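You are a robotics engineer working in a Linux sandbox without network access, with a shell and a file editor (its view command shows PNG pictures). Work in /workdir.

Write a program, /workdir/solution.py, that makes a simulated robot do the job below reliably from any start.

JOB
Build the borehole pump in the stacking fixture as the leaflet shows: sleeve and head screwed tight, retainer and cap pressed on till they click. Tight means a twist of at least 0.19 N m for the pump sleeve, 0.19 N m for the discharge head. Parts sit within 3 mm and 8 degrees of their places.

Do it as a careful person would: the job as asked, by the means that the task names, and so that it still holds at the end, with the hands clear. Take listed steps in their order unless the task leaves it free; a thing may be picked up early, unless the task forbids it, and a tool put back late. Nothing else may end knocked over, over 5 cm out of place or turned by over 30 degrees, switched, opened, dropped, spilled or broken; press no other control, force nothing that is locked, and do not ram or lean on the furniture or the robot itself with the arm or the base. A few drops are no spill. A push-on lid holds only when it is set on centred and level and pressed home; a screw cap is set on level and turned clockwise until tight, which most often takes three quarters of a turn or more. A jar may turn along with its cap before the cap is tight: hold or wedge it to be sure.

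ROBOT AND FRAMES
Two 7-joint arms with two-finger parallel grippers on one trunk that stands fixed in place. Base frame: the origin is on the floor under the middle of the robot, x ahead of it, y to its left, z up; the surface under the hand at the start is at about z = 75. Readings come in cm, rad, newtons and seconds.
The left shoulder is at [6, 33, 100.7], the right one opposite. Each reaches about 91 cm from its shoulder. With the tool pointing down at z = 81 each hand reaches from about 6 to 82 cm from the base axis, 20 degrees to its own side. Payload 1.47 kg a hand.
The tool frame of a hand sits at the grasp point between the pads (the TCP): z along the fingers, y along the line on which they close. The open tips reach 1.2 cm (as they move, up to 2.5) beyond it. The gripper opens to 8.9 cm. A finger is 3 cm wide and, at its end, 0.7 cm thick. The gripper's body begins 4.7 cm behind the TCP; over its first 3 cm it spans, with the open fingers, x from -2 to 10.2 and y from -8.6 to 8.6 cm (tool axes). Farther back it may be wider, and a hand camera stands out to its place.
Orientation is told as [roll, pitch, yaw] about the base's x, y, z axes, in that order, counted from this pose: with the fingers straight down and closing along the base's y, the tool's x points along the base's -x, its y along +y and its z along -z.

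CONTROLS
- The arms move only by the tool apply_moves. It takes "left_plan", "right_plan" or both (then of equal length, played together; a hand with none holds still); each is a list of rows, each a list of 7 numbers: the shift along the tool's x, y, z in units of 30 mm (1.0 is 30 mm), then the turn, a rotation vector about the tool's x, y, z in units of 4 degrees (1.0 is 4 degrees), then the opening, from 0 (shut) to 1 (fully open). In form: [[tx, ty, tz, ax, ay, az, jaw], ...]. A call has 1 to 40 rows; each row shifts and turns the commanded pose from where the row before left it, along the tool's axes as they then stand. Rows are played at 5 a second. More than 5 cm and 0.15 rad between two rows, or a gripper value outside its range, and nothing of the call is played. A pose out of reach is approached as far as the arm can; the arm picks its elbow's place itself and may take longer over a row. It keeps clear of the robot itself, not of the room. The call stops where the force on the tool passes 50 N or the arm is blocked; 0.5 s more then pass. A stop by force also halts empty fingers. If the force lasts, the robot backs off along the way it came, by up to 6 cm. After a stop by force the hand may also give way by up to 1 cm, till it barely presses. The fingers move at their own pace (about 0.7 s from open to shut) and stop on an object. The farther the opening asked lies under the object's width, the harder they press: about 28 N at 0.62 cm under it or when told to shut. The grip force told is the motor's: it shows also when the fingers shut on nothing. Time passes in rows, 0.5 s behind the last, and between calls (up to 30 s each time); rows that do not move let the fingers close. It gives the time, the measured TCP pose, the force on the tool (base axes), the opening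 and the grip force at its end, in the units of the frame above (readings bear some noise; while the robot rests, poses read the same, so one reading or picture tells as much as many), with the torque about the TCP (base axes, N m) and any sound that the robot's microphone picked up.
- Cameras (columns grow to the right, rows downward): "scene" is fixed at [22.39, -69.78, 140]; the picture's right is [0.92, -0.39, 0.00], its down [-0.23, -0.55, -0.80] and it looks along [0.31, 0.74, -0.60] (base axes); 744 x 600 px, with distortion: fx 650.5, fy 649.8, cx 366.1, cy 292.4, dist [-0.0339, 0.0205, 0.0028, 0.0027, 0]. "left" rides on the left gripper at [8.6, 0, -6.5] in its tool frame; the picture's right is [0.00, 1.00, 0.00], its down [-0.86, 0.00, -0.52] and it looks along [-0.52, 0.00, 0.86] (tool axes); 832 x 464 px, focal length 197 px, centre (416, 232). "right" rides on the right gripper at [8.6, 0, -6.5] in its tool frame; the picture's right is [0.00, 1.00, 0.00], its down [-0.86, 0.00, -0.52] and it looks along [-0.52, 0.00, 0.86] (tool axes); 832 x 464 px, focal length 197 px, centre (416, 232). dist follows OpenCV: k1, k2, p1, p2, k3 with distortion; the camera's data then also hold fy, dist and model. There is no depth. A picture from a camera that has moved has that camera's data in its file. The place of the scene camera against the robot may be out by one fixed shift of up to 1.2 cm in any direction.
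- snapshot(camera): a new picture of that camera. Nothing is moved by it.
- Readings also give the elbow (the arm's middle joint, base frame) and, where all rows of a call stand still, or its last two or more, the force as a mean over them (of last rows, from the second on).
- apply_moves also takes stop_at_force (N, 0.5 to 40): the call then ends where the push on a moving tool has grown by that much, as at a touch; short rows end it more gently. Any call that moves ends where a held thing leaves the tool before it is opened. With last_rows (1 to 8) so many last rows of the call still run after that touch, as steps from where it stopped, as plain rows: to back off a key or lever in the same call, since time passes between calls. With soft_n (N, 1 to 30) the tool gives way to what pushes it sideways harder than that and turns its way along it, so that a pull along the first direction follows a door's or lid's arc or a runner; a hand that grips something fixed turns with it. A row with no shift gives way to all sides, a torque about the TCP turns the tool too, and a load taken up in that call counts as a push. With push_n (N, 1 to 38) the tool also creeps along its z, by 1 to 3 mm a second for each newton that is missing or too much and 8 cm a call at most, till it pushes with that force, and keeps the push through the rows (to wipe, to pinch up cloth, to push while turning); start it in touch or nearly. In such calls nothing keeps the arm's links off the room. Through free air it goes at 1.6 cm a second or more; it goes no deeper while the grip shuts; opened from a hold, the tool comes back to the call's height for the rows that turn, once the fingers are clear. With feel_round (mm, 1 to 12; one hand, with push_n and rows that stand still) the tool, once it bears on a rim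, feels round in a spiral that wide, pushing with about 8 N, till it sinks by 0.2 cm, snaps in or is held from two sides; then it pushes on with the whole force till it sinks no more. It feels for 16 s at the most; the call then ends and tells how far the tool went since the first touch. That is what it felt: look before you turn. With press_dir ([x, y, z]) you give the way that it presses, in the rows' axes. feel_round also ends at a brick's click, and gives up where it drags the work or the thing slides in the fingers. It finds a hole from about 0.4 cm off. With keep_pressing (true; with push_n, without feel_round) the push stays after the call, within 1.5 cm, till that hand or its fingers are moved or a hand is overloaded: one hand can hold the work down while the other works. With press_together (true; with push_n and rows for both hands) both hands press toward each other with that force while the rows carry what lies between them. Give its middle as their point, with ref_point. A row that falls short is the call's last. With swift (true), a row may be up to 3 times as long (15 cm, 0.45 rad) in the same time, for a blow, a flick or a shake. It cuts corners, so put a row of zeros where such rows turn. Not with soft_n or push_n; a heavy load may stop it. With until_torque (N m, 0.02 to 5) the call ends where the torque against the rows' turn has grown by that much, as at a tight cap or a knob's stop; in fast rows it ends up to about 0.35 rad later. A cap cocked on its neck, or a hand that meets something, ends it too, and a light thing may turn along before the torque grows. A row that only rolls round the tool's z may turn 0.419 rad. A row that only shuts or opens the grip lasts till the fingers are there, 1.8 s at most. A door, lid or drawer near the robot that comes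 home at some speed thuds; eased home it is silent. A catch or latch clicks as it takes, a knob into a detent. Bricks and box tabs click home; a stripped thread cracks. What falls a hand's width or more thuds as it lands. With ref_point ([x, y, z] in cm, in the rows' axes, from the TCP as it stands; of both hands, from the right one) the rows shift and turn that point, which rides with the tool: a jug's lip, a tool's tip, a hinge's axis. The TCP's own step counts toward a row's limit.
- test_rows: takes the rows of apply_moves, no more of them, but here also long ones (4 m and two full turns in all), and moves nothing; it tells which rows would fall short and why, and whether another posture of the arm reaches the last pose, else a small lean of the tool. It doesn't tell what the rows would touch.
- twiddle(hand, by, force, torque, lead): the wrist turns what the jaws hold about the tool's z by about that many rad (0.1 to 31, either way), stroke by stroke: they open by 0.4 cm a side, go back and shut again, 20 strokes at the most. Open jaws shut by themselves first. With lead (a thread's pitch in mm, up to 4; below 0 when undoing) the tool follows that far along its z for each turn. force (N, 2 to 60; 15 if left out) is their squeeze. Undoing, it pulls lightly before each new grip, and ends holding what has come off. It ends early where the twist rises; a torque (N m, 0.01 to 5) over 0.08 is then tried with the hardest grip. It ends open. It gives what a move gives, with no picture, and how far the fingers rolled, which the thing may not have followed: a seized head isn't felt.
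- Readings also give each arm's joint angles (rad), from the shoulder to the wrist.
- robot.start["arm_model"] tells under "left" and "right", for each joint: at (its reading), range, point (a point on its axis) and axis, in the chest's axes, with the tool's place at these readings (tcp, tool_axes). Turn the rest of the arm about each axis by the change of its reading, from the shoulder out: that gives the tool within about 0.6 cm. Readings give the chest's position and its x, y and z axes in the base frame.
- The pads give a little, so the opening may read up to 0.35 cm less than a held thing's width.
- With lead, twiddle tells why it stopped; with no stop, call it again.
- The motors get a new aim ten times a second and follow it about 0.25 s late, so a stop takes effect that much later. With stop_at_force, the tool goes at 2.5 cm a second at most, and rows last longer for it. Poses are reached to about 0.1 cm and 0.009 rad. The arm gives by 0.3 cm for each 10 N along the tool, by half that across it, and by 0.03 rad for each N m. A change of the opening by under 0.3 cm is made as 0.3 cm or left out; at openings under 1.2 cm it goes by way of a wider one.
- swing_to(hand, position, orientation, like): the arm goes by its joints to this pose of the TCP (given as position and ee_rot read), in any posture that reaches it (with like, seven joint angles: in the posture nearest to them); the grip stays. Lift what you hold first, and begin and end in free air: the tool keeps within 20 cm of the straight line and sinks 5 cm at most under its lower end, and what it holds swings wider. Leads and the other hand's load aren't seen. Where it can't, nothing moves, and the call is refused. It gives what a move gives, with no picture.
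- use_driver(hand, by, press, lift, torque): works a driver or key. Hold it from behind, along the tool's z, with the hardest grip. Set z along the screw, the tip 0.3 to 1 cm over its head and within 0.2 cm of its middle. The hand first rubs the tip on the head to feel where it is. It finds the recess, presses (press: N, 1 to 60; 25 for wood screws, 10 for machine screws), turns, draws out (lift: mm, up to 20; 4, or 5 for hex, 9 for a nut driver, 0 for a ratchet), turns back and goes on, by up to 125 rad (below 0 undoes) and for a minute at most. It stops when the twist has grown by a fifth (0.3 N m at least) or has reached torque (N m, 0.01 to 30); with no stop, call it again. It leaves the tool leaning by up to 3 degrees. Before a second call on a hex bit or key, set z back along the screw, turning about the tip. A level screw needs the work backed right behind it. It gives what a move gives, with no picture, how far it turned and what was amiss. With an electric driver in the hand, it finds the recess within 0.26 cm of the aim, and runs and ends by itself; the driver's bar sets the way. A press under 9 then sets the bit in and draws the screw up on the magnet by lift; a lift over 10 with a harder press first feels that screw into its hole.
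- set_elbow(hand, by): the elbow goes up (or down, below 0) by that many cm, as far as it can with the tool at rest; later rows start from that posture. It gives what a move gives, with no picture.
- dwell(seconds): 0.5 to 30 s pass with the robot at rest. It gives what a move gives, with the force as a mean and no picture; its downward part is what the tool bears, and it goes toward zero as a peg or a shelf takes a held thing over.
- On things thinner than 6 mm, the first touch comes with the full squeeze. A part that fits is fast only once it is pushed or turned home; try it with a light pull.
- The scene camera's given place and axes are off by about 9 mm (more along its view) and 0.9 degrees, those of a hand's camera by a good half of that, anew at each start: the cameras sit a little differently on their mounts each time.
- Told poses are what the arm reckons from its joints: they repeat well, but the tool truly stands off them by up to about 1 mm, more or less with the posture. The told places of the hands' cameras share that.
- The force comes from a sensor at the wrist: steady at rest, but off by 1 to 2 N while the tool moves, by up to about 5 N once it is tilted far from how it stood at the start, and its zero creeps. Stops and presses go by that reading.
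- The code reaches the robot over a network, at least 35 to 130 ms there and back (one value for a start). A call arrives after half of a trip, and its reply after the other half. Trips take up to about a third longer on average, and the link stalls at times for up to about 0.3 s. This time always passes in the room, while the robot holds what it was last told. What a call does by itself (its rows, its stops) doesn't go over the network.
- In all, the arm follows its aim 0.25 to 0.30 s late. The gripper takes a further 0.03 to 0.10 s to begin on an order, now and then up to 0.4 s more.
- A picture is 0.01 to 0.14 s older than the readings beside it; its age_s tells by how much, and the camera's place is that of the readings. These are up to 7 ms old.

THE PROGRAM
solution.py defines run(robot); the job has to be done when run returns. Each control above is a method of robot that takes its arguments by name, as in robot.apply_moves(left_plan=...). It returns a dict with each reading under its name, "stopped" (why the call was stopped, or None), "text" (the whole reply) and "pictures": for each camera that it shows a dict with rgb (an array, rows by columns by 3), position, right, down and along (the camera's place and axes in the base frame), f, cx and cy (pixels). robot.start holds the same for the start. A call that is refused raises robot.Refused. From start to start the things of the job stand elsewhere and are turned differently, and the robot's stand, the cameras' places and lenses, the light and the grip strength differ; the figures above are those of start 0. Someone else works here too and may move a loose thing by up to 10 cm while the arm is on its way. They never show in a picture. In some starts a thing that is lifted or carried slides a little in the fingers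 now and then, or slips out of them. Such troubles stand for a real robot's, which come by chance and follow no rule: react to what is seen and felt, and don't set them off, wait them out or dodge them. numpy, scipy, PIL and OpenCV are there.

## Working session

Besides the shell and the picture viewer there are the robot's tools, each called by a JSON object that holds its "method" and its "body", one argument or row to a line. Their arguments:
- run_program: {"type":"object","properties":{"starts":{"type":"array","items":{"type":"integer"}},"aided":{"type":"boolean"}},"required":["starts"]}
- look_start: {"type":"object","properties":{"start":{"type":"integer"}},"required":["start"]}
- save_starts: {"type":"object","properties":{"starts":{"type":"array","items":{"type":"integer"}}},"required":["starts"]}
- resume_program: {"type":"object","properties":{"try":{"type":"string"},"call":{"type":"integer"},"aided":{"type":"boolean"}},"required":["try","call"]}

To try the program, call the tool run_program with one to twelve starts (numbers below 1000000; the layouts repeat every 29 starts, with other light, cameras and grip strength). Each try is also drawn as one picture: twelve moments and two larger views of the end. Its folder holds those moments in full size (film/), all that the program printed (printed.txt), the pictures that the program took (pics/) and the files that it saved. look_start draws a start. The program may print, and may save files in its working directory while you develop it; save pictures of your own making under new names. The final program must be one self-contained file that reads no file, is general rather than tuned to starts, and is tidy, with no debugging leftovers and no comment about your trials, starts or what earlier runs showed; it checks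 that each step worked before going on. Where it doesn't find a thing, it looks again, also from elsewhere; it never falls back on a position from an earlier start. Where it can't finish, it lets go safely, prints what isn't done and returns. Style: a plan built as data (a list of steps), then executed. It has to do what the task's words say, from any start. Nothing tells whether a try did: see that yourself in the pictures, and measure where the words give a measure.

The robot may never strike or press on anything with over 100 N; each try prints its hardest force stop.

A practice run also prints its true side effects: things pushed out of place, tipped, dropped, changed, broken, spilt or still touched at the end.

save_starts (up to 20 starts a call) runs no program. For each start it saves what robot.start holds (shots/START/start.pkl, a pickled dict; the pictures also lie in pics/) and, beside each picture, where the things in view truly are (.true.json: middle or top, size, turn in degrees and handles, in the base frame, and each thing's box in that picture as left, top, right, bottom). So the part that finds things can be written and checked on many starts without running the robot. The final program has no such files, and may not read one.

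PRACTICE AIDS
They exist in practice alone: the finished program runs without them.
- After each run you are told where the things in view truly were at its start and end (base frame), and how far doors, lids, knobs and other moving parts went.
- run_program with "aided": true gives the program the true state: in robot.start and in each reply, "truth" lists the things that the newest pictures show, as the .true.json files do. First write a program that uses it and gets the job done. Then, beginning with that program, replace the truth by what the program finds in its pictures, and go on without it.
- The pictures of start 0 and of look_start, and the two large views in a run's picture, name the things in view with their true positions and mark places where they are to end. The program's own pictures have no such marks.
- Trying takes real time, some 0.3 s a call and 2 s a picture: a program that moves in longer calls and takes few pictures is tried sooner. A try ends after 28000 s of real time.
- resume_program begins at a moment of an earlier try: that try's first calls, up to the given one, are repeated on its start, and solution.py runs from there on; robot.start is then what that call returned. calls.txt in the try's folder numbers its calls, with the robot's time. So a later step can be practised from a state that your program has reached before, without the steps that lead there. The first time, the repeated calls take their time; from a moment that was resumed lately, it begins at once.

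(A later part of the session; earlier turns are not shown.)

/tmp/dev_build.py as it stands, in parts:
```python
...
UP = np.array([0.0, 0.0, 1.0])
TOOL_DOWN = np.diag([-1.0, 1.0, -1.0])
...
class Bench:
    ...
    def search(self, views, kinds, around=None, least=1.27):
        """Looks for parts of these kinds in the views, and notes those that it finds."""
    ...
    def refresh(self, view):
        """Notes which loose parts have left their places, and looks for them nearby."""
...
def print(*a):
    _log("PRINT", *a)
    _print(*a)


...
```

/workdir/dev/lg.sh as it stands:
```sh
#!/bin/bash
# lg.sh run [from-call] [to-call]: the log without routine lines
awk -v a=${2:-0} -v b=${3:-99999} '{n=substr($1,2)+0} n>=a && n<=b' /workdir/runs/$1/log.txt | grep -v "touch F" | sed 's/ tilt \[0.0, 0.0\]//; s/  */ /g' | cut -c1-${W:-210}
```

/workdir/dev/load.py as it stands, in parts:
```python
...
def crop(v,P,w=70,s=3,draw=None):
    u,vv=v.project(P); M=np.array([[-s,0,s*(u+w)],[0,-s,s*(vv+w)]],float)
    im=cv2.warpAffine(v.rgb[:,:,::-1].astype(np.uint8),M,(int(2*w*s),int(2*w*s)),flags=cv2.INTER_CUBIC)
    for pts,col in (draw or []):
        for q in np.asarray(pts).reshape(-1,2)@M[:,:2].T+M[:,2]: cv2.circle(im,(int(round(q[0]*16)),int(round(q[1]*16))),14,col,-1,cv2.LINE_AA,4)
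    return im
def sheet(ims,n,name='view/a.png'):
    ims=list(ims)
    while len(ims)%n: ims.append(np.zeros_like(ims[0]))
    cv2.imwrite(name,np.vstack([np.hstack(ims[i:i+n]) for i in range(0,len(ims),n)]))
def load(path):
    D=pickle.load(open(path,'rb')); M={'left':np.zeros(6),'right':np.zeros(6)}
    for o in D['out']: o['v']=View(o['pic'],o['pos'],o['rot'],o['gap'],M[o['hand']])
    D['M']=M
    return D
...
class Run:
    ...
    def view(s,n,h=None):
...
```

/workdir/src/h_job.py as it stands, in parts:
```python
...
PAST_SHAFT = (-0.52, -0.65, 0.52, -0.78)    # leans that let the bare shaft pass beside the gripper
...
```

```bash
cd /workdir && cat > /tmp/a.py <<'E'
exec(open('dev/load.py').read())
ims=[]
for name,calls in (('012_start2',(332,337,341)),('012_start12',(117,122,126))):
    r=Run(name)
    for n in calls:
        v=r.view(n); ims.append(cv2.resize(v.rgb[::-1,::-1,::-1].astype(np.uint8)[60:440,216:616],None,fx=1.35,fy=1.35,interpolation=cv2.INTER_CUBIC))
        print(name,n,[(t['name'][-8:],t['centre'],t.get('tilt'),t['yaw']) for t in v.truth if np.hypot(t['centre'][0]-v.tool_pos[0],t['centre'][1]-v.tool_pos[1])<6 and ('stage' in t['name'] or 'shaft' in t['name'])])
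sheet(ims,3)
E
python3 /tmp/a.py; W=150 dev/lg.sh 012_start2 0 279 | grep -v "fit \|bore\|mouth\|calib\|search" | tail -48
```

```text
012_start2 332 [('mp shaft', [43.0, 5.0, 85.9], 0, -93.0), ('impeller', [42.9, 5.0, 87.6], 0, 86.0), ('diffuser', [43.0, 5.0, 82.8], 0, -111.0), ('impeller', [43.0, 5.0, 85.2], 0, 31.0), ('impeller', [42.9, 5.0, 82.8], 0, -153.0), ('diffuser', [43.0, 5.0, 85.2], 0, -164.0)]
012_start2 337 [('diffuser', [33.7, -17.5, 76.2], 0, -128.0)]
012_start2 341 [('mp shaft', [43.0, 5.0, 85.9], 0, -93.0), ('impeller', [42.9, 5.0, 87.6], 0, 86.0), ('diffuser', [43.0, 5.0, 82.8], 0, -111.0), ('impeller', [43.0, 5.0, 85.2], 0, 31.0), ('diffuser', [40.3, 2.5, 95.5], 0, -113.0), ('impeller', [42.9, 5.0, 82.8], 0, -153.0), ('diffuser', [43.0, 5.0, 85.2], 0, -164.0)]
012_start12 117 [('mp shaft', [58.0, 0.0, 85.9], 0, -121.0), ('impeller', [58.0, 0.0, 82.8], 0, 1.0)]
012_start12 122 [('diffuser', [40.9, -5.6, 76.2], 0, 150.0)]
012_start12 126 [('mp shaft', [58.0, 0.0, 85.9], 0, -121.0), ('diffuser', [59.7, 2.9, 95.6], 0, 120.0), ('impeller', [58.0, 0.0, 82.8], 0, 1.0)]
[93 175s] BUILT shaft at [-0.01, -0.02, 4.0]
[93 175s] choose left impeller [45.4, 36.9, 75.0] spin 150 lean -0.52
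[99 185s] closed gap 1.56 joints [1.5, -0.4, -1.6, 2.8, 1.0, -0.0, -1.7]
[107 205s] lowered to 6.64 off axis [0.0, -0.03] F [0.3, -0.2, 0.6] gap 1.56
[110 208s] BUILT impeller at [-0.01, -0.02, 6.6]
[110 208s] choose right diffuser [38.2, -7.5, 75.0] spin 255 lean -0.52
[117 223s] closed gap 4.76 joints [1.4, 0.1, -0.7, 2.6, 1.6, 0.4, -2.1]
[124 239s] lowered to 9.05 off axis [0.07, 0.22] F [0.1, -0.1, 0.0] gap 4.76
[128 243s] lowered to 8.96 off axis [0.12, 0.32] F [0.2, -0.2, -0.3] gap 4.76
[132 247s] lowered to 8.94 off axis [0.04, 0.32] F [0.2, -0.3, -0.7] gap 4.76
[137 252s] lowered to 9.12 off axis [0.24, 0.24] F [0.2, -0.2, 0.0] gap 4.76
[141 256s] lowered to 8.95 off axis [0.01, 0.29] F [0.1, -0.3, -0.4] gap 4.76
[146 262s] lowered to 7.59 off axis [0.17, 0.38] F [-0.2, -0.9, 0.1] gap 4.76
[150 266s] lowered to 7.58 off axis [0.21, 0.4] F [-0.4, -1.3, -0.1] gap 4.76
[155 271s] lowered to 7.62 off axis [0.07, 0.38] F [-0.2, -0.9, 0.3] gap 4.76
[159 275s] lowered to 7.51 off axis [0.13, 0.21] F [0.1, -0.1, 0.1] gap 4.76
[164 280s] lowered to 7.50 off axis [0.25, 0.22] F [0.1, -0.4, 0.1] gap 4.76
[168 284s] lowered to 7.50 off axis [0.2, 0.29] F [-0.1, -0.2, 0.0] gap 4.76
[173 289s] lowered to 7.59 off axis [0.37, 0.31] F [-0.2, -0.3, 0.0] gap 4.76
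[177 293s] lowered to 7.60 off axis [0.18, 0.42] F [-0.2, -1.4, -0.1] gap 4.76
[182 299s] lowered to 7.48 off axis [0.15, 0.1] F [0.2, -0.2, 0.2] gap 4.76
[186 303s] lowered to 7.50 off axis [0.35, 0.14] F [-0.2, 0.1, 0.4] gap 4.76
[189 307s] lowered to 7.49 off axis [0.26, 0.23] F [0.0, -0.1, 0.2] gap 4.76
[193 311s] lowered to 7.49 off axis [0.29, 0.11] F [0.1, -0.1, 0.4] gap 4.76
[197 315s] lowered to 7.63 off axis [0.11, 0.43] F [0.0, -1.7, 0.0] gap 4.76
[200 319s] lowered to 7.49 off axis [0.28, 0.2] F [0.2, -0.1, 0.3] gap 4.76
[203 322s] lowered to 7.49 off axis [0.3, 0.18] F [-0.1, -0.1, 0.1] gap 4.76
[206 326s] lowered to 7.48 off axis [0.33, 0.15] F [0.0, -0.1, 0.2] gap 4.76
[209 330s] lowered to 7.49 off axis [0.3, 0.15] F [0.1, 0.0, 0.4] gap 4.76
[212 333s] lowered to 7.48 off axis [0.35, 0.13] F [0.1, 0.0, 0.1] gap 4.76
[217 339s] lowered to 7.48 off axis [0.17, 0.07] F [0.0, 0.0, 0.3] gap 4.76
[220 342s] lowered to 7.62 off axis [0.31, 0.4] F [-0.1, -0.8, -0.1] gap 4.76
[223 345s] lowered to 7.50 off axis [0.25, 0.24] F [0.0, -0.1, 0.1] gap 4.76
[227 350s] lowered to 7.51 off axis [0.32, 0.19] F [-0.1, -0.1, 0.3] gap 4.76
[230 354s] lowered to 7.50 off axis [0.27, 0.2] F [-0.1, -0.2, 0.4] gap 4.76
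[234 359s] PRINT the diffuser does not come to rest on its seat
[239 372s] lowered to 8.96 off axis [-0.06, 0.07] F [0.1, 0.3, 0.0] gap 4.76
[243 376s] lowered to 8.94 off axis [-0.01, 0.11] F [0.1, 0.1, -0.5] gap 4.76
[247 380s] lowered to 8.99 off axis [-0.05, 0.22] F [0.3, 0.0, -0.1] gap 4.76
[252 385s] lowered to 8.99 off axis [-0.06, 0.2] F [0.0, -0.2, 0.0] gap 4.76
[256 390s] lowered to 7.47 off axis [-0.15, 0.06] F [0.2, -0.1, 0.0] gap 4.76
[260 395s] lowered to 7.51 off axis [-0.08, 0.23] F [0.0, -0.3, 0.2] gap 4.76
[264 399s] lowered to 7.51 off axis [-0.05, 0.15] F [0.4, 0.1, 0.1] gap 4.76
[268 404s] lowered to 7.51 off axis [-0.16, 0.15] F [0.5, -0.4, 0.2] gap 4.76
[272 409s] lowered to 7.49 off axis [-0.07, 0.08] F [0.2, 0.0, 0.1] gap 4.76
[276 415s] lowered to 6.55 off axis [-0.12, -0.1] F [0.8, 0.3, 0.4] gap 4.76
[279 418s] BUILT diffuser at [0.03, 0.03, 6.6]
[279 418s] choose left impeller [37.8, 33.6, 75.0] spin 120 lean -0.52
```

View /workdir/view/a.png

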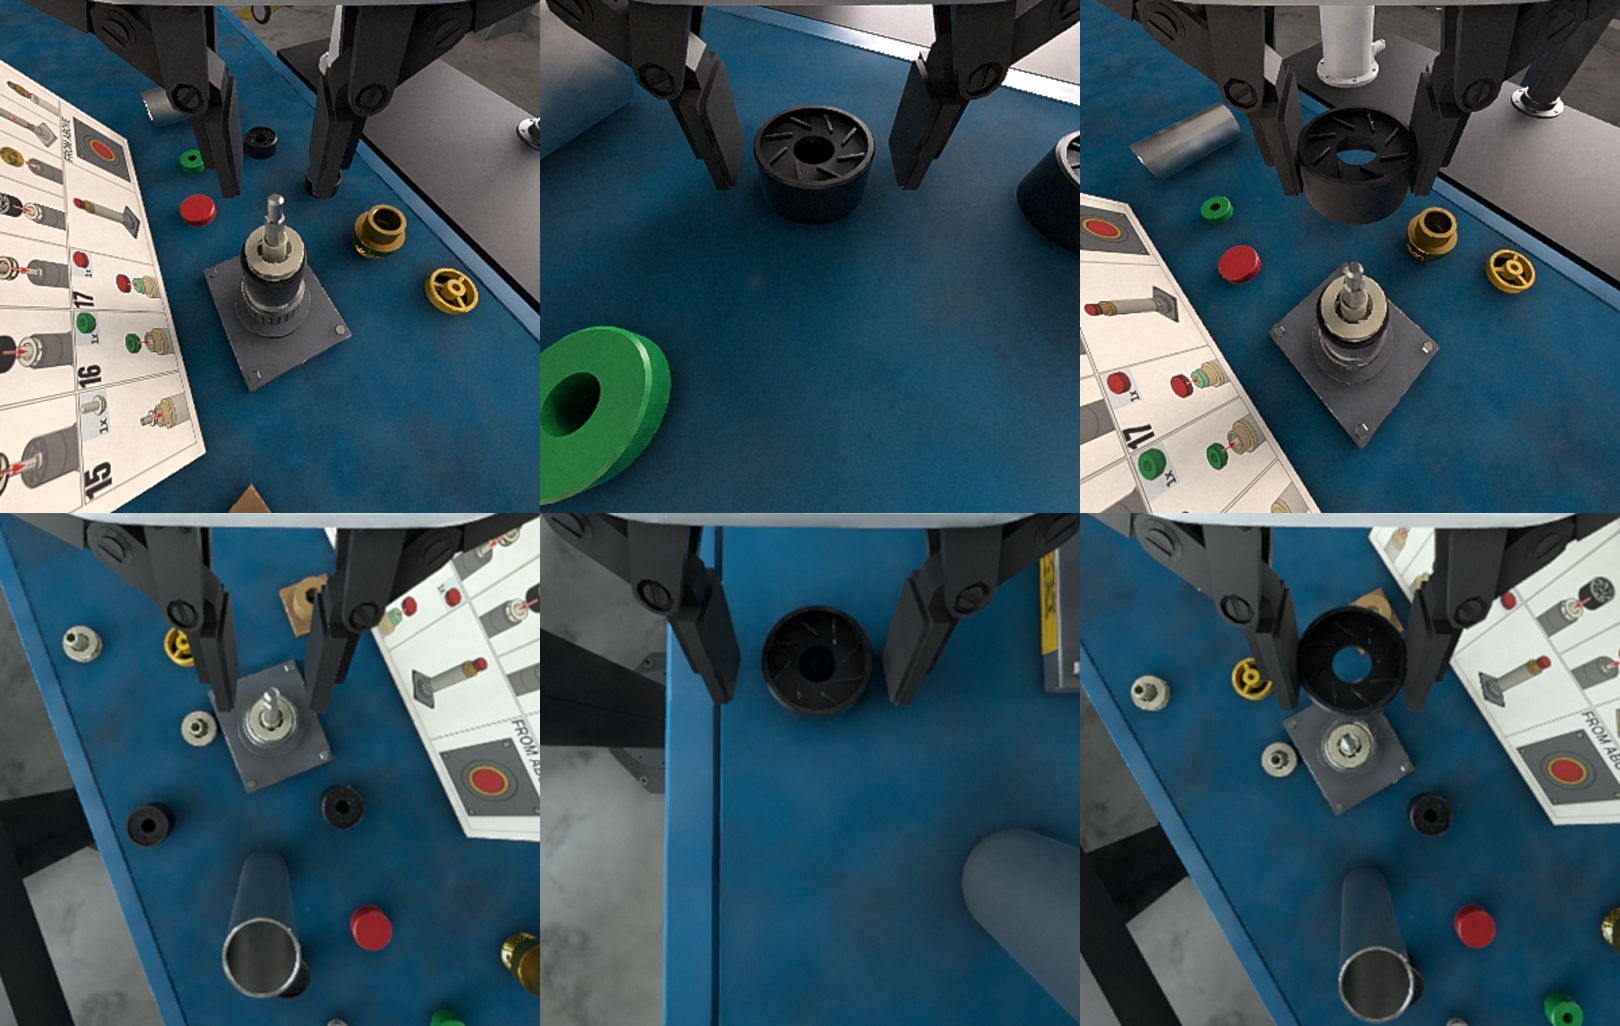

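```bash
cd /workdir && cat > dev/seq.py <<'E'
import sys,re,glob
for d in sorted(glob.glob('/workdir/runs/%s_start*'%sys.argv[1]),key=lambda s:int(s.split('start')[1])):
    out=[];cur=[];ch=''
    for l in open(d+'/log.txt'):
        m=re.search(r'choose (\w)\w+ (\w+).*lean (\S+)',l)
        if m: ch=m[1]+('' if float(m[3])==0 else m[3])
        m=re.search(r'lowered to (\S+)',l)
        if m and float(m[1])>0.5: cur.append('%.1f'%float(m[1]))
        m=re.search(r'BUILT (\w+)',l)
        if m:
            if len(cur)>1: out.append('%s(%s):%s'%(m[1][:4],ch,' '.join(cur if len(cur)<9 else cur[:5]+['..%d..'%len(cur)]+cur[-2:])))
            cur=[]
    if cur: out.append('END(%s):%s'%(ch,' '.join(cur[:6])+' n=%d'%len(cur)))
    print(d.split('_')[-1],' | '.join(out))
E
python3 dev/seq.py 012
```

```text
start1 END(l):1.9 1.9 1.9 1.9 2.0 1.9 n=56
start2 hous(l):2.0 2.0 2.0 1.0 | diff(r-0.52):9.1 9.0 8.9 9.1 8.9 ..38.. 7.5 6.5 | END(r):12.0 12.0 11.9 11.9 11.9 11.9 n=28
start3 hous(r):1.9 1.1 | END(r):17.5 n=1
start5 hous(l):2.0 2.0 1.1 | END(l):17.5 n=1
start6 hous(r):0.9 1.9 1.1
start7 hous(r):1.9 1.1 | popp(r-0.26):20.2 20.2 20.2 20.2 20.2 ..17.. 20.2 20.2
start8 
start10 
start11 hous(r):2.0 1.1
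start12 hous(l):1.9 1.0 | impe(l-0.52):16.0 16.0 16.0 6.7 | END(l-0.52):9.0 8.9 9.0 9.1 7.6 7.5 n=56
```

```bash
cd /workdir && cat > /tmp/a.py <<'E'
exec(open('dev/load.py').read())
for s in (2,12,3,5,6,7,8,10,11):
    r=Run('012_start%d'%s); L=r.log; k=0; lean=0; out=[]
    for l in L:
        m=re.search(r'choose (\w+) (\w+).*lean (\S+)',l)
        if m: hand,kind,lean=m[1],m[2],float(m[3]); k=0
        m=re.match(r'\[(\d+) .*lowered to (\S+) off axis (\[.*?\])',l)
        if m and kind=='diffuser' and lean and float(m[2])<9.3 and float(m[2])>1:
            k+=1
            if k>6: continue
            rep=r.R[int(m[1])][2]; p=np.array(rep[hand+'_position']); R=Rotation.from_euler('xyz',rep[hand+'_ee_rot']).as_matrix()@TOOL_DOWN
            tip=r.axis[hand]+17.8*UP
            print(s,hand,m[2],m[3],'tip in tool',(tip-p)@R,'F tool',np.array(rep[hand+'_force'])@R,'T tool',np.array(rep[hand+'_torque'])@R)
E
python3 /tmp/a.py
```

```text
2 right 9.05 [0.07, 0.22] tip in tool [ 2.992  0.019 -4.59 ] F tool [-0.062  0.122 -0.035] T tool [0.009 0.039 0.005]
2 right 8.96 [0.12, 0.32] tip in tool [ 2.903 -0.073 -4.745] F tool [-0.27   0.247  0.19 ] T tool [ 0.048  0.062 -0.008]
2 right 8.94 [0.04, 0.32] tip in tool [ 2.956  0.03  -4.738] F tool [-0.553  0.274  0.489] T tool [0.051 0.06  0.006]
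2 right 9.12 [0.24, 0.24] tip in tool [ 2.893 -0.183 -4.566] F tool [-0.122  0.245 -0.071] T tool [ 0.036  0.033 -0.003]
2 right 8.95 [0.01, 0.29] tip in tool [ 2.983  0.051 -4.712] F tool [-0.427  0.176  0.216] T tool [ 0.032  0.055 -0.005]
2 right 7.59 [0.17, 0.38] tip in tool [ 3.544 -0.086 -5.956] F tool [-0.751  0.04  -0.543] T tool [ 0.013 -0.003 -0.004]
2 left 8.93 [0.0, -0.08] tip in tool [ 3.422 -0.071 -4.608] F tool [ 0.286  0.001 -0.297] T tool [-0.021 -0.01  -0.024]
12 left 9.04 [0.04, -0.04] tip in tool [ 3.147 -0.003 -4.471] F tool [-0.185 -0.144  0.822] T tool [-0.01   0.019 -0.006]
12 left 8.92 [0.12, 0.0] tip in tool [ 3.274  0.095 -4.536] F tool [-0.616 -0.305  0.915] T tool [-0.047  0.075 -0.017]
12 left 9.04 [0.24, -0.13] tip in tool [ 3.169  0.209 -4.461] F tool [ 0.176 -0.521  0.691] T tool [-0.083 -0.035 -0.014]
12 left 9.07 [0.12, -0.11] tip in tool [ 3.112  0.124 -4.458] F tool [-0.09 -0.06  0.76] T tool [-0.015  0.01  -0.009]
12 left 7.58 [0.18, 0.07] tip in tool [ 4.04   0.106 -5.639] F tool [0.573 0.143 0.106] T tool [ 0.009 -0.022 -0.018]
12 left 7.45 [0.24, 0.12] tip in tool [ 4.159  0.112 -5.72 ] F tool [ 0.246 -0.201  0.263] T tool [-0.03   0.06   0.005]
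3 left 6.60 [0.04, -0.09] tip in tool [ 4.541 -0.017 -6.536] F tool [0.166 0.052 0.099] T tool [ 0.037 -0.021  0.01 ]
3 right 8.97 [0.08, -0.0] tip in tool [ 3.181  0.037 -4.326] F tool [-0.048 -0.525 -0.61 ] T tool [-0.046  0.001 -0.004]
5 left 6.54 [-0.1, 0.03] tip in tool [ 4.804 -0.081 -6.439] F tool [0.447 0.299 0.027] T tool [ 0.024 -0.03  -0.021]
5 right 8.93 [0.01, -0.03] tip in tool [ 3.39  -0.027 -4.542] F tool [-0.015 -0.215 -1.27 ] T tool [-0.075  0.049  0.004]
6 left 6.69 [-0.1, -0.02] tip in tool [ 4.824 -0.07  -6.384] F tool [ 0.262  0.101 -0.657] T tool [ 0.031 -0.03   0.006]
6 right 8.99 [0.03, 0.08] tip in tool [ 3.349 -0.034 -4.193] F tool [-1.556 -1.253 -0.591] T tool [-0.145  0.181  0.018]
7 right 6.61 [0.0, 0.05] tip in tool [ 4.589  0.089 -6.591] F tool [-0.483 -0.204 -0.752] T tool [-0.028  0.1    0.007]
7 left 8.96 [0.06, -0.01] tip in tool [ 3.345  0.1   -4.588] F tool [0.573 0.059 0.22 ] T tool [ 0.015 -0.08  -0.003]
8 left 6.57 [0.08, 0.05] tip in tool [ 4.705  0.127 -6.542] F tool [ 0.473 -0.248 -0.072] T tool [-0.043 -0.065  0.01 ]
8 right 8.98 [-0.03, 0.08] tip in tool [ 3.351  0.087 -4.385] F tool [ 0.17  -0.303 -0.943] T tool [-0.081 -0.009 -0.001]
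10 right 6.67 [-0.05, 0.01] tip in tool [ 4.571  0.077 -6.61 ] F tool [ 0.029  0.401 -0.445] T tool [ 0.076 -0.     0.009]
10 right 9.04 [0.01, 0.05] tip in tool [ 3.511 -0.022 -4.302] F tool [ 0.297  0.385 -0.289] T tool [ 0.027  0.048 -0.019]
11 right 6.62 [0.35, -0.06] tip in tool [ 4.642 -0.329 -6.558] F tool [ 0.389 -0.608 -0.812] T tool [-0.02  -0.007  0.012]
11 right 9.01 [0.12, -0.0] tip in tool [ 3.371 -0.042 -4.51 ] F tool [ 0.598 -0.255 -1.388] T tool [-0.068 -0.009  0.03 ]
```

```bash
cd /workdir && ls runs/012_start2/film | tail -4; cat > /tmp/a.py <<'E'
exec(open('dev/load.py').read())
r=Run('012_start2')
for n in range(342,362):
    name,kw,rep=r.R[n]
    print(n,len(kw.get('right_plan',[])),kw.get('stop_at_force'),rep['right_position'],rep['right_force'],rep['right_torque'],rep['right_finger_gap'],(rep['stopped'] or '')[:150])
v=r.view(332); ims=[crop(v,np.array([43,5,88.]),40,6)]
v=r.view(341); ims+=[crop(v,np.array([43,5,88.]),40,6),crop(v,np.array([40.3,2.5,95.5]),60,4)]
sheet(ims,3)
E
python3 /tmp/a.py
```

```text
08_352s.png
09_437s.png
10_608s.png
11_688s.png
342 3 None [42.61, 4.84, 97.07] [0.0, 0.3, 0.0] [-0.05, -0.02, 0.01] 4.76 
343 3 None [42.67, 4.88, 95.96] [-0.1, -0.1, -0.1] [0.02, -0.02, 0.0] 4.76 
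344 2 None [42.76, 4.9, 96.07] [0.0, 0.4, -0.4] [-0.05, 0.01, 0.01] 4.76 
345 2 None [42.85, 4.94, 96.06] [0.0, 0.3, -0.4] [-0.03, 0.0, 0.01] 4.76 
346 40 6.0 [42.9, 4.97, 89.73] [-0.1, 0.2, 0.4] [-0.03, -0.02, 0.0] 4.76 stopped in row 36 (right hand): the force on the tool changed by as much as was asked; the commanded pose now lies on the row's line, as far along as 
347 1 None [42.85, 4.92, 90.17] [-0.3, 0.2, -0.2] [-0.03, -0.02, 0.0] 4.76 
348 2 None [42.7, 4.99, 90.17] [0.0, 0.1, -0.1] [-0.04, 0.01, 0.01] 4.76 
349 2 None [42.89, 5.06, 90.05] [-0.1, 0.0, -0.2] [-0.02, 0.0, 0.0] 4.76 
350 16 6.0 [42.96, 5.08, 89.72] [-0.2, 0.1, 0.2] [-0.01, -0.03, 0.01] 4.76 stopped in row 8 (right hand): the force on the tool changed by as much as was asked; the commanded pose now lies on the row's line, as far along as t
351 1 None [42.96, 5.06, 90.09] [-0.1, -0.1, -0.3] [-0.01, 0.01, 0.01] 4.76 
352 2 None [42.65, 4.94, 90.1] [0.0, -0.1, -0.2] [0.01, 0.0, 0.0] 4.76 
353 2 None [42.73, 5.09, 90.09] [0.0, 0.0, -0.3] [-0.01, 0.0, 0.0] 4.76 
354 2 None [42.93, 5.05, 90.17] [-0.2, 0.1, -0.3] [-0.02, -0.01, 0.01] 4.76 
355 16 6.0 [42.82, 5.11, 89.68] [-0.4, 0.0, 0.3] [-0.02, -0.01, 0.01] 4.76 stopped in row 8 (right hand): the force on the tool changed by as much as was asked; the commanded pose now lies on the row's line, as far along as t
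356 1 None [42.84, 5.07, 90.13] [0.0, 0.1, -0.3] [-0.03, 0.01, 0.0] 4.76 
357 2 None [42.51, 4.92, 90.08] [0.2, 0.1, -0.3] [-0.01, 0.01, 0.01] 4.76 
358 2 None [42.84, 4.97, 90.1] [0.0, 0.2, -0.1] [-0.03, 0.01, 0.0] 4.76 
359 16 6.0 [42.86, 5.05, 89.71] [-0.1, 0.2, 0.5] [-0.04, -0.02, 0.01] 4.76 stopped in row 8 (right hand): the force on the tool changed by as much as was asked; the commanded pose now lies on the row's line, as far along as t
360 1 None [42.81, 5.01, 90.04] [0.4, 0.3, -0.2] [-0.03, 0.05, 0.0] 4.76 
361 2 None [42.55, 4.88, 90.05] [0.2, 0.1, -0.2] [-0.02, 0.02, 0.01] 4.76 
```

View /workdir/view/a.png

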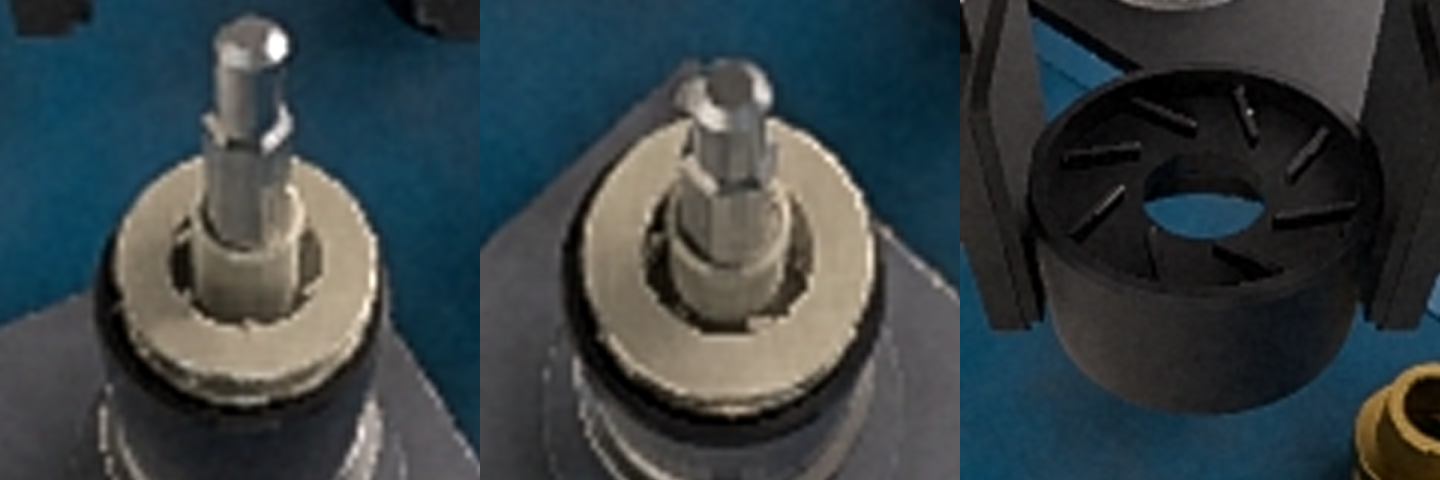

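```bash
cd /workdir && W=175 dev/lg.sh 012_start7 281 | awk '!/lowered to 20.2/ || c++<3' | head -42; for s in 6 10 11; do echo "== $s"; n=$(grep "BUILT bearing" runs/012_start$s/log.txt | sed 's/\[\([0-9]*\).*/\1/'); W=190 dev/lg.sh 012_start$s $n | head -17; done
```

```text
[282 704s] fit poppet r7 sup 0.88 at [32.03, -39.8, 75.0] d [0.14, -0.02, 0.0]
[285 708s] fit poppet r4 sup 0.80 at [32.04, -39.79, 75.0] d [0.02, 0.0, 0.0]
[286 710s] closed gap 1.20 joints [0.3, -0.3, -0.8, 2.8, -0.1, 0.7, -2.2]
[289 715s] fit poppet r3 sup 0.58 at [40.57, -2.52, 99.09] d [0.05, -0.05, -0.04] tilt [0.6, 0.6]
[289 715s] fit poppet r14 sup 0.78 at [40.62, -2.49, 99.52] d [0.1, -0.02, 0.39] tilt [3.0, 3.1]
[289 715s] fit head r4 sup 0.78 at [42.91, -0.05, 92.46] d [-0.02, -0.03, -0.04]
[289 715s] mouth-axis [-0.02, -0.03, 22.5] joints [0.3, -0.3, 0.3, 2.2, 0.1, 1.0, -0.2]
[294 724s] lowered to 20.23 off axis [0.05, -0.03] F [-1.5, 0.5, 1.5] gap 1.20
[297 728s] lowered to 20.23 off axis [0.09, 0.06] F [-1.8, 0.1, 1.4] gap 1.20
[301 733s] lowered to 20.23 off axis [-0.04, 0.03] F [-1.6, 0.4, 1.1] gap 1.20
[357 803s] fit poppet r5 sup 0.76 at [42.85, -0.07, 94.67] d [-0.09, 0.03, 0.07] tilt [0.2, -0.3]
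[357 803s] BUILT poppet at [0.01, -0.07, 19.6]
[357 803s] choose right retainer [52.8, -33.1, 75.0] spin 180 lean 0.00
[359 807s] fit retainer r7 sup 0.90 at [52.93, -32.97, 75.0] d [0.12, 0.11, 0.0]
[362 812s] fit retainer r4 sup 0.77 at [52.95, -32.99, 75.0] d [0.03, -0.01, 0.0]
[363 813s] closed gap 3.59 joints [-0.0, 0.3, 0.0, 2.2, -0.0, 0.6, 0.0]
[365 818s] <apply_moves> heard: thud | stopped in row 10 (right hand): the held thing left the tool F [-0.8, 0.0, 0.4] T [0.0, -0.13, 0.03]
[365 818s] PRINT the retainer slipped out of the fingers
[368 821s] search ['retainer'] -> [('retainer', [37.8, -15.3])]
[368 821s] choose right retainer [37.8, -15.3, 75.0] spin 210 lean 0.00
[370 824s] fit retainer r7 sup 0.90 at [37.82, -15.3, 75.0] d [0.05, 0.02, 0.0]
[373 828s] fit retainer r4 sup 0.73 at [37.82, -15.31, 75.0] d [0.0, -0.01, 0.0]
[374 830s] closed gap 3.59 joints [0.2, 0.0, 0.3, 2.6, -0.0, 0.5, 0.0]
[377 835s] fit retainer r3 sup 0.89 at [40.4, -2.51, 99.59] d [-0.0, -0.02, 0.02] tilt [0.1, 0.1]
[377 835s] fit retainer r14 sup 0.89 at [40.4, -2.51, 99.59] d [-0.0, -0.02, 0.02] tilt [0.1, 0.1]
[377 835s] fit head r4 sup 0.82 at [42.91, -0.05, 92.4] d [-0.02, -0.02, -0.1]
[377 835s] mouth-axis [-0.02, -0.02, 22.9] joints [0.3, -0.1, 0.4, 1.9, 0.0, 1.3, -0.1]
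[380 841s] lowered to 22.00 off axis [0.02, 0.02] F [-1.2, 0.3, 1.3] gap 3.59
[381 844s] PRINT no snap
[385 849s] fit retainer r5 sup 0.88 at [42.93, -0.07, 97.0] d [-0.01, 0.02, 0.13] tilt [0.3, -0.0]
[385 849s] BUILT retainer at [0.01, -0.07, 21.87]
[385 849s] choose left cap [30.4, -30.2, 75.0] spin 105 lean 0.00
[388 860s] fit cap r7 sup 0.99 at [30.56, -30.22, 75.0] d [0.13, 0.02, 0.0]
[391 864s] fit cap r4 sup 0.93 at [30.51, -30.19, 75.0] d [-0.04, 0.03, 0.0]
[392 866s] closed gap 4.28 joints [1.0, 1.0, 0.4, 1.2, -0.4, 1.1, 0.1]
[395 871s] fit cap r3 sup 0.94 at [40.32, 2.51, 100.2] d [-0.08, 0.02, -0.01] tilt [0.4, -0.3]
[395 871s] fit cap r14 sup 0.92 at [40.3, 2.53, 100.18] d [-0.09, 0.04, -0.03] tilt [0.6, -0.5]
[395 871s] fit retainer r4 sup 0.88 at [42.99, -0.06, 96.94] d [0.05, -0.04, 0.07]
[395 871s] mouth-axis [0.05, -0.04, 23.65] joints [0.4, -0.1, 0.3, 1.9, 0.0, 1.3, -0.1]
[399 878s] lowered to 22.99 off axis [0.08, -0.04] F [-0.4, -0.1, 1.3] gap 4.24
[400 880s] <apply_moves> heard: snap, snap F [-1.8, 1.2, 26.5] T [0.09, 0.14, -0.03]
[403 884s] fit cap r5 sup 0.83 at [42.89, 0.01, 97.71] d [-0.06, 0.1, 0.01] tilt [0.2, -0.2]
== 6
[277 537s] fit bearing r5 sup 0.94 at [53.0, 0.11, 91.26] d [0.08, -0.01, 0.06] tilt [-0.2, -0.3]
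[277 537s] BUILT bearing at [-0.07, 0.0, 16.2]
[277 537s] choose right sleeve [45.9, -17.8, 75.0] spin 195 lean 0.00
[279 539s] search ['sleeve'] -> []
[279 539s] PRINT the sleeve has been moved
[282 547s] search ['sleeve'] -> [('sleeve', [26.8, -12.6])]
[282 547s] choose None
[282 547s] choose left sleeve [26.9, -19.3, 77.7] spin 0 lean 0.79
[284 552s] fit sleeve r7 sup 0.43 at [27.27, -19.46, 77.7] d [0.4, -0.2, 0.0] tilt [-0.0, 57.3]
[287 557s] fit sleeve r4 sup 0.46 at [27.21, -19.23, 77.7] d [-0.07, 0.23, 0.0] tilt [-0.0, 57.3]
[290 562s] PRINT the fingers did not close on the sleeve
[290 562s] choose None
[290 562s] choose left sleeve [27.2, -19.2, 77.7] spin 0 lean 0.79
[292 563s] fit sleeve r7 sup 0.37 at [27.4, -19.48, 77.7] d [0.19, -0.25, 0.0] tilt [-0.0, 57.3]
[292 563s] search ['sleeve'] -> []
[292 563s] PRINT the sleeve is not where it was seen
[294 568s] search ['sleeve'] -> [('sleeve', [26.9, 14.9])]
== 10
[234 482s] fit bearing r5 sup 0.90 at [43.02, 15.14, 91.28] d [0.0, -0.1, 0.08] tilt [-0.3, 0.3]
[234 482s] BUILT bearing at [-0.02, 0.12, 16.2]
[234 482s] choose None
[234 482s] choose right sleeve [24.4, 2.0, 77.7] spin 180 lean 0.79
[237 492s] fit sleeve r7 sup 0.75 at [24.14, 1.59, 77.7] d [-0.24, -0.36, 0.0] tilt [19.6, -53.9]
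[240 497s] fit sleeve r4 sup 0.57 at [24.07, 1.75, 77.7] d [-0.06, 0.16, 0.0] tilt [19.7, -53.8]
[241 498s] closed gap 5.43 joints [0.7, 0.0, -0.3, 2.8, 1.3, 0.8, -2.6]
[244 505s] fit sleeve r3 sup 0.64 at [35.97, -2.69, 77.47] d [0.08, 0.09, 0.06] tilt [0.3, 0.0]
[244 505s] fit sleeve r14 sup 0.75 at [35.98, -2.68, 77.56] d [0.09, 0.09, 0.14] tilt [0.8, 0.8]
[248 512s] lowered to 0.14 off axis [-6.91, -17.88] F [0.0, 0.6, -3.0] gap 5.43
[250 515s] choose right sleeve [36.0, -2.8, 75.0] spin 225 lean 0.00
[252 517s] search ['sleeve'] -> []
[252 517s] PRINT the sleeve has been moved
[255 525s] search ['sleeve'] -> []
[257 529s] search ['sleeve'] -> []
[260 537s] search ['sleeve'] -> []
[262 542s] search ['sleeve'] -> []
== 11
[232 458s] fit bearing r5 sup 0.91 at [48.05, -0.06, 91.24] d [0.03, 0.02, 0.04] tilt [-0.4, 0.1]
[232 458s] BUILT bearing at [0.03, -0.04, 16.2]
[232 458s] choose None
[232 458s] choose left sleeve [39.9, -14.4, 77.7] spin 180 lean 0.79
[233 462s] <apply_moves> left hand out of reach, approached as far as the arm can: row 13 (row 13: the arm would meet the other arm; short by 3.1 cm and 0.0 rad) F [0.2, -0.1, -0.2] T [0.05,
[233 462s] PRINT the left hand was stopped on its way: it fell short
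[233 462s] choose None
[233 462s] choose left sleeve [39.9, -14.4, 77.7] spin 180 lean 0.79
[234 463s] <apply_moves> left hand out of reach, approached as far as the arm can: row 2 (row 2: the arm would meet the other arm; short by 3.1 cm and 0.0 rad) F [0.3, -0.1, -0.4] T [0.05, 0
[234 463s] PRINT the left hand was stopped on its way: it fell short
[234 463s] choose None
[234 463s] choose left sleeve [39.9, -14.4, 77.7] spin 180 lean 0.79
[235 464s] <apply_moves> left hand out of reach, approached as far as the arm can: row 2 (row 2: the arm would meet the other arm; short by 3.1 cm and 0.0 rad) F [0.2, -0.2, -0.4] T [0.06, -
[235 464s] PRINT the left hand was stopped on its way: it fell short
[235 464s] choose None
[235 464s] choose left sleeve [39.9, -14.4, 77.7] spin 180 lean 0.79
[236 465s] <apply_moves> left hand out of reach, approached as far as the arm can: row 2 (row 2: the arm would meet the other arm; short by 3.1 cm and 0.0 rad) F [0.3, -0.2, -0.3] T [0.05, 0
```

```bash
cd /workdir && cat > /tmp/a.py <<'E'
exec(open('dev/load.py').read())
ims=[]
for name,calls in (('012_start10',(252,255)),('012_start6',(279,282))):
    r=Run(name)
    for n in calls:
        v=r.view(n); ims.append(v.rgb[::-1,::-1,::-1].astype(np.uint8))
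        print(name,n,[(t['centre'],t.get('tilt')) for t in v.truth if 'sleeve' in t['name']])
sheet(ims,2)
r=Run('012_start7')
for n in range(380,386): print(n,r.R[n][2].get('right_position'),r.R[n][2].get('right_force'),r.R[n][2].get('right_finger_gap'),r.R[n][2].get('right_finger_force'))
r=Run('012_start11'); print(r.R[233][2]['text'][:1500])
E
python3 /tmp/a.py
```

```text
012_start10 252 [([35.9, -3.0, 81.7], 180)]
012_start10 255 [([35.9, -3.0, 81.7], 180)]
012_start6 279 [([45.8, -17.9, 81.7], 0)]
012_start6 282 [([45.8, -17.9, 81.7], 0)]
380 [42.92, -0.02, 100.25] [-1.2, 0.3, 1.3] 3.59 28.0
381 [43.13, 0.21, 99.93] [-2.9, -1.6, 25.7] 3.59 27.6
382 [43.23, 0.36, 99.93] [-4.4, -2.3, 35.8] 3.59 27.7
383 [43.33, 0.4, 99.91] [-0.9, 0.3, 0.6] 5.17 0.1
384 [42.97, 0.0, 99.91] [-1.2, 0.3, 0.4] 5.17 0.0
385 None None None None
time_s: 461.7
left_position: [30.23, -19.24, 97.02]
left_ee_rot: [0.003, 0.78, -2.669]
left_force: [0.2, -0.1, -0.2]
left_torque: [0.05, 0.02, 0.02]
left_finger_gap: 7.32
left_finger_force: 0.1
left_joint angles: [1.07, 0.567, 0.489, 1.438, -0.944, 1.623, 2.175]
left_elbow: [13.31, 14.61, 122.91]
left hand out of reach, approached as far as the arm can: row 13 (row 13: the arm would meet the other arm; short by 3.1 cm and 0.0 rad)
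right_position: [31.94, -51.86, 103.03]
right_ee_rot: [0.001, -0.002, 2.515]
right_force: [-0.1, 0.0, 0.1]
right_torque: [0.0, 0.0, 0.0]
right_finger_gap: 6.36
right_finger_force: 0.0
right_joint angles: [-0.557, -0.543, -0.056, 2.358, -0.031, 1.326, 0.03]
right_elbow: [-3.19, -27.61, 128.5]
left joints allow a turn about the tool's z of: [5.236, -0.873]
chest position: [-0.02, -0.0, 100.71]
chest axes: [[1.0, 0.0, 0.0], [0.0, 1.0, 0.0], [0.0, 0.0, 1.0]]
```

View /workdir/view/a.png

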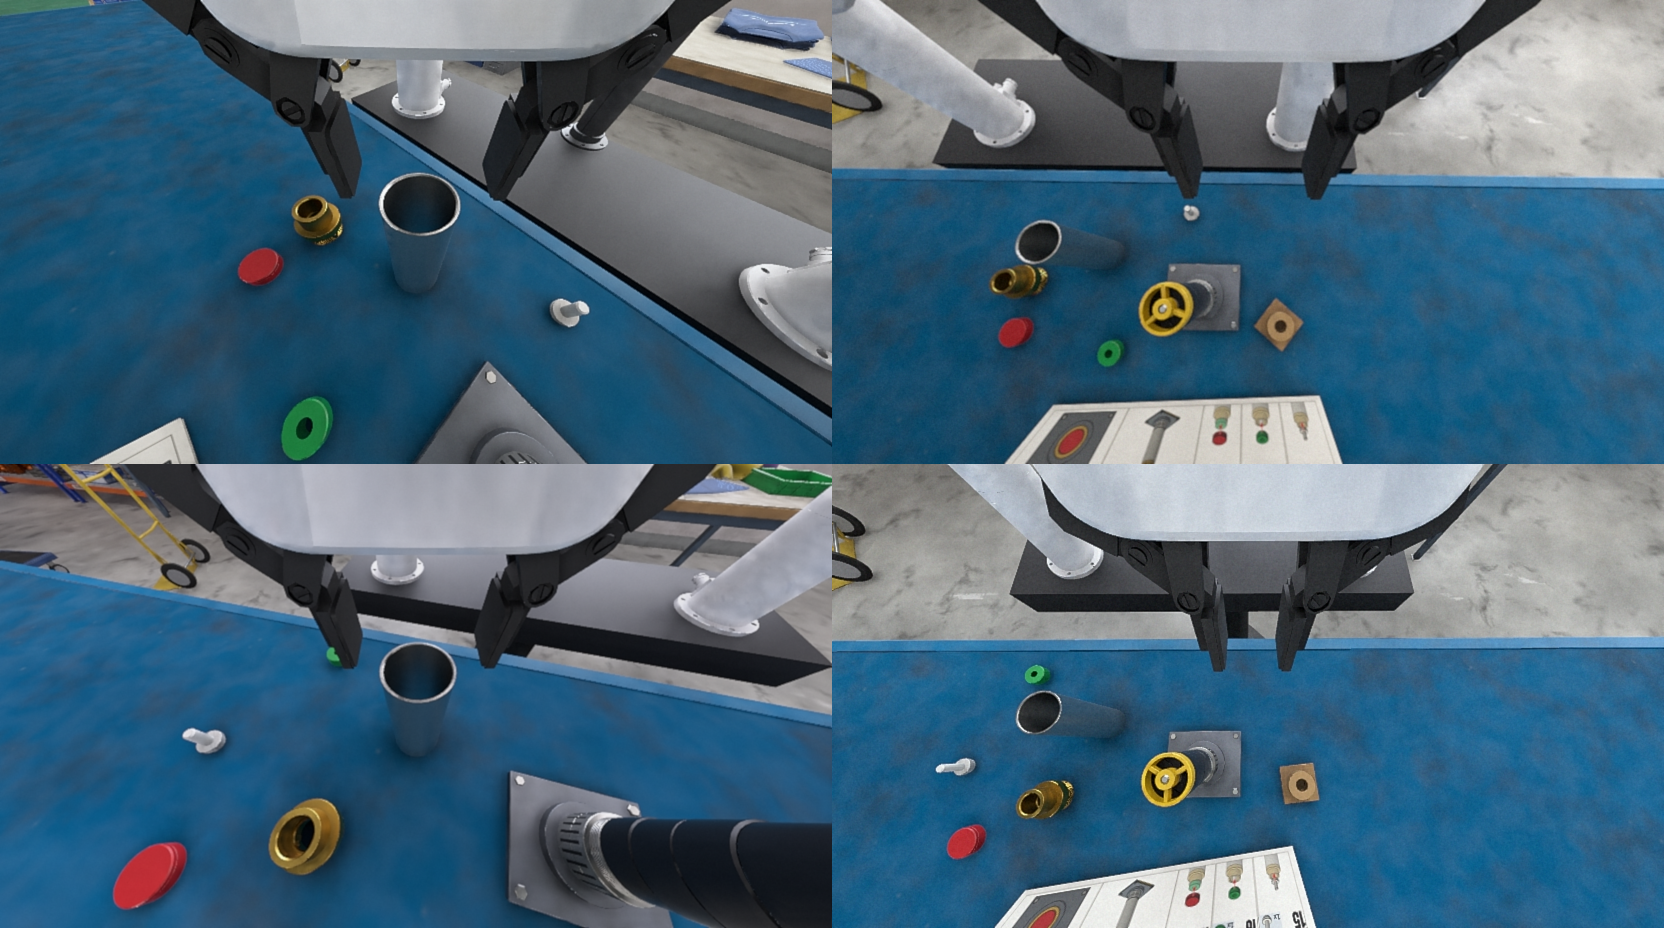

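```bash
cd /workdir
grep -h "PRINT" runs/0{08,09,10,12}_start*/log.txt /dev/null | sed 's/.*PRINT //' | sort | uniq -c | sort -rn | head -20; grep "slipped\|slid\|thud" runs/0{08,09,10,12}_start*/log.txt | cut -c1-150; grep "r14" runs/012_start*/log.txt | python3 -c "
import sys,re,numpy as np
for l in sys.stdin:
    m=re.search(r'start(\d+).*\[(\d+) .*fit (\w+) r14 sup (\S+).* d (\[.*?\]) tilt (\[.*?\])',l); d=eval(m[5]); t=eval(m[6])
    if np.linalg.norm(d)>0.33 or np.linalg.norm(t)>2.5: print(m[1],m[2],m[3],m[4],d,t)
"
```

```text
      6 the left hand was stopped on its way: it fell short
      4 the sleeve is not where it was seen
      4 the impeller has been moved
      4 the diffuser does not go down to its seat
      4 the diffuser does not come to rest on its seat
      3 Not done: the diffuser could not be fitted
      2 the sleeve has been moved
      2 the housing does not come to rest on its seat
      2 the diffuser slipped out of the fingers
      2 Not done: the sleeve could not be fitted
      2 Not done: the head does not get tight
      1 the retainer slipped out of the fingers
      1 the impeller slipped out of the fingers
      1 the fingers met something on their way down to the diffuser
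      1 the fingers did not close on the sleeve
      1 the diffuser is not where it was seen
      1 the diffuser has been moved
      1 the bearing has been moved
      1 no snap
      1 Not done: the sleeve is not to be seen
runs/009_start0/log.txt:[69 133s] PRINT the impeller slipped out of the fingers
runs/010_start0/log.txt:[132 275s]   <apply_moves> heard: thud | stopped in row 20 (right hand): the held thing left the tool F [-0.2, 0.2, 1.3] T [-0
runs/010_start0/log.txt:[132 275s] PRINT the diffuser slipped out of the fingers
runs/010_start26/log.txt:[208 346s] PRINT the diffuser slipped out of the fingers
runs/012_start2/log.txt:[41 101s]   <apply_moves> heard: thud F [-0.1, -0.6, 0.6] T [0.06, -0.08, -0.05]
runs/012_start7/log.txt:[365 818s]   <apply_moves> heard: thud | stopped in row 10 (right hand): the held thing left the tool F [-0.8, 0.0, 0.4] T [0.
runs/012_start7/log.txt:[365 818s] PRINT the retainer slipped out of the fingers
1 35 sleeve 0.65 [-0.14, 0.31, -0.12] [0.9, -1.3]
10 153 impeller 0.84 [0.09, 0.12, 0.3] [-1.1, -0.3]
2 102 impeller 0.76 [-0.94, -0.28, -0.15] [4.8, 1.5]
5 91 impeller 0.65 [0.01, 0.05, 0.08] [3.4, -0.1]
6 131 impeller 0.81 [-0.29, 0.01, -0.34] [1.7, 0.2]
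6 185 impeller 0.92 [0.17, 0.05, 0.32] [2.2, -0.4]
7 36 sleeve 0.74 [0.07, -0.37, 0.01] [-0.4, 0.9]
7 96 impeller 0.71 [-0.02, -0.04, -0.04] [-2.8, -0.2]
7 289 poppet 0.78 [0.1, -0.02, 0.39] [3.0, 3.1]
8 235 sleeve 0.73 [-0.96, -0.61, -0.06] [5.8, 3.5]
8 287 poppet 0.71 [-0.08, 0.01, 0.11] [2.7, 2.8]
```

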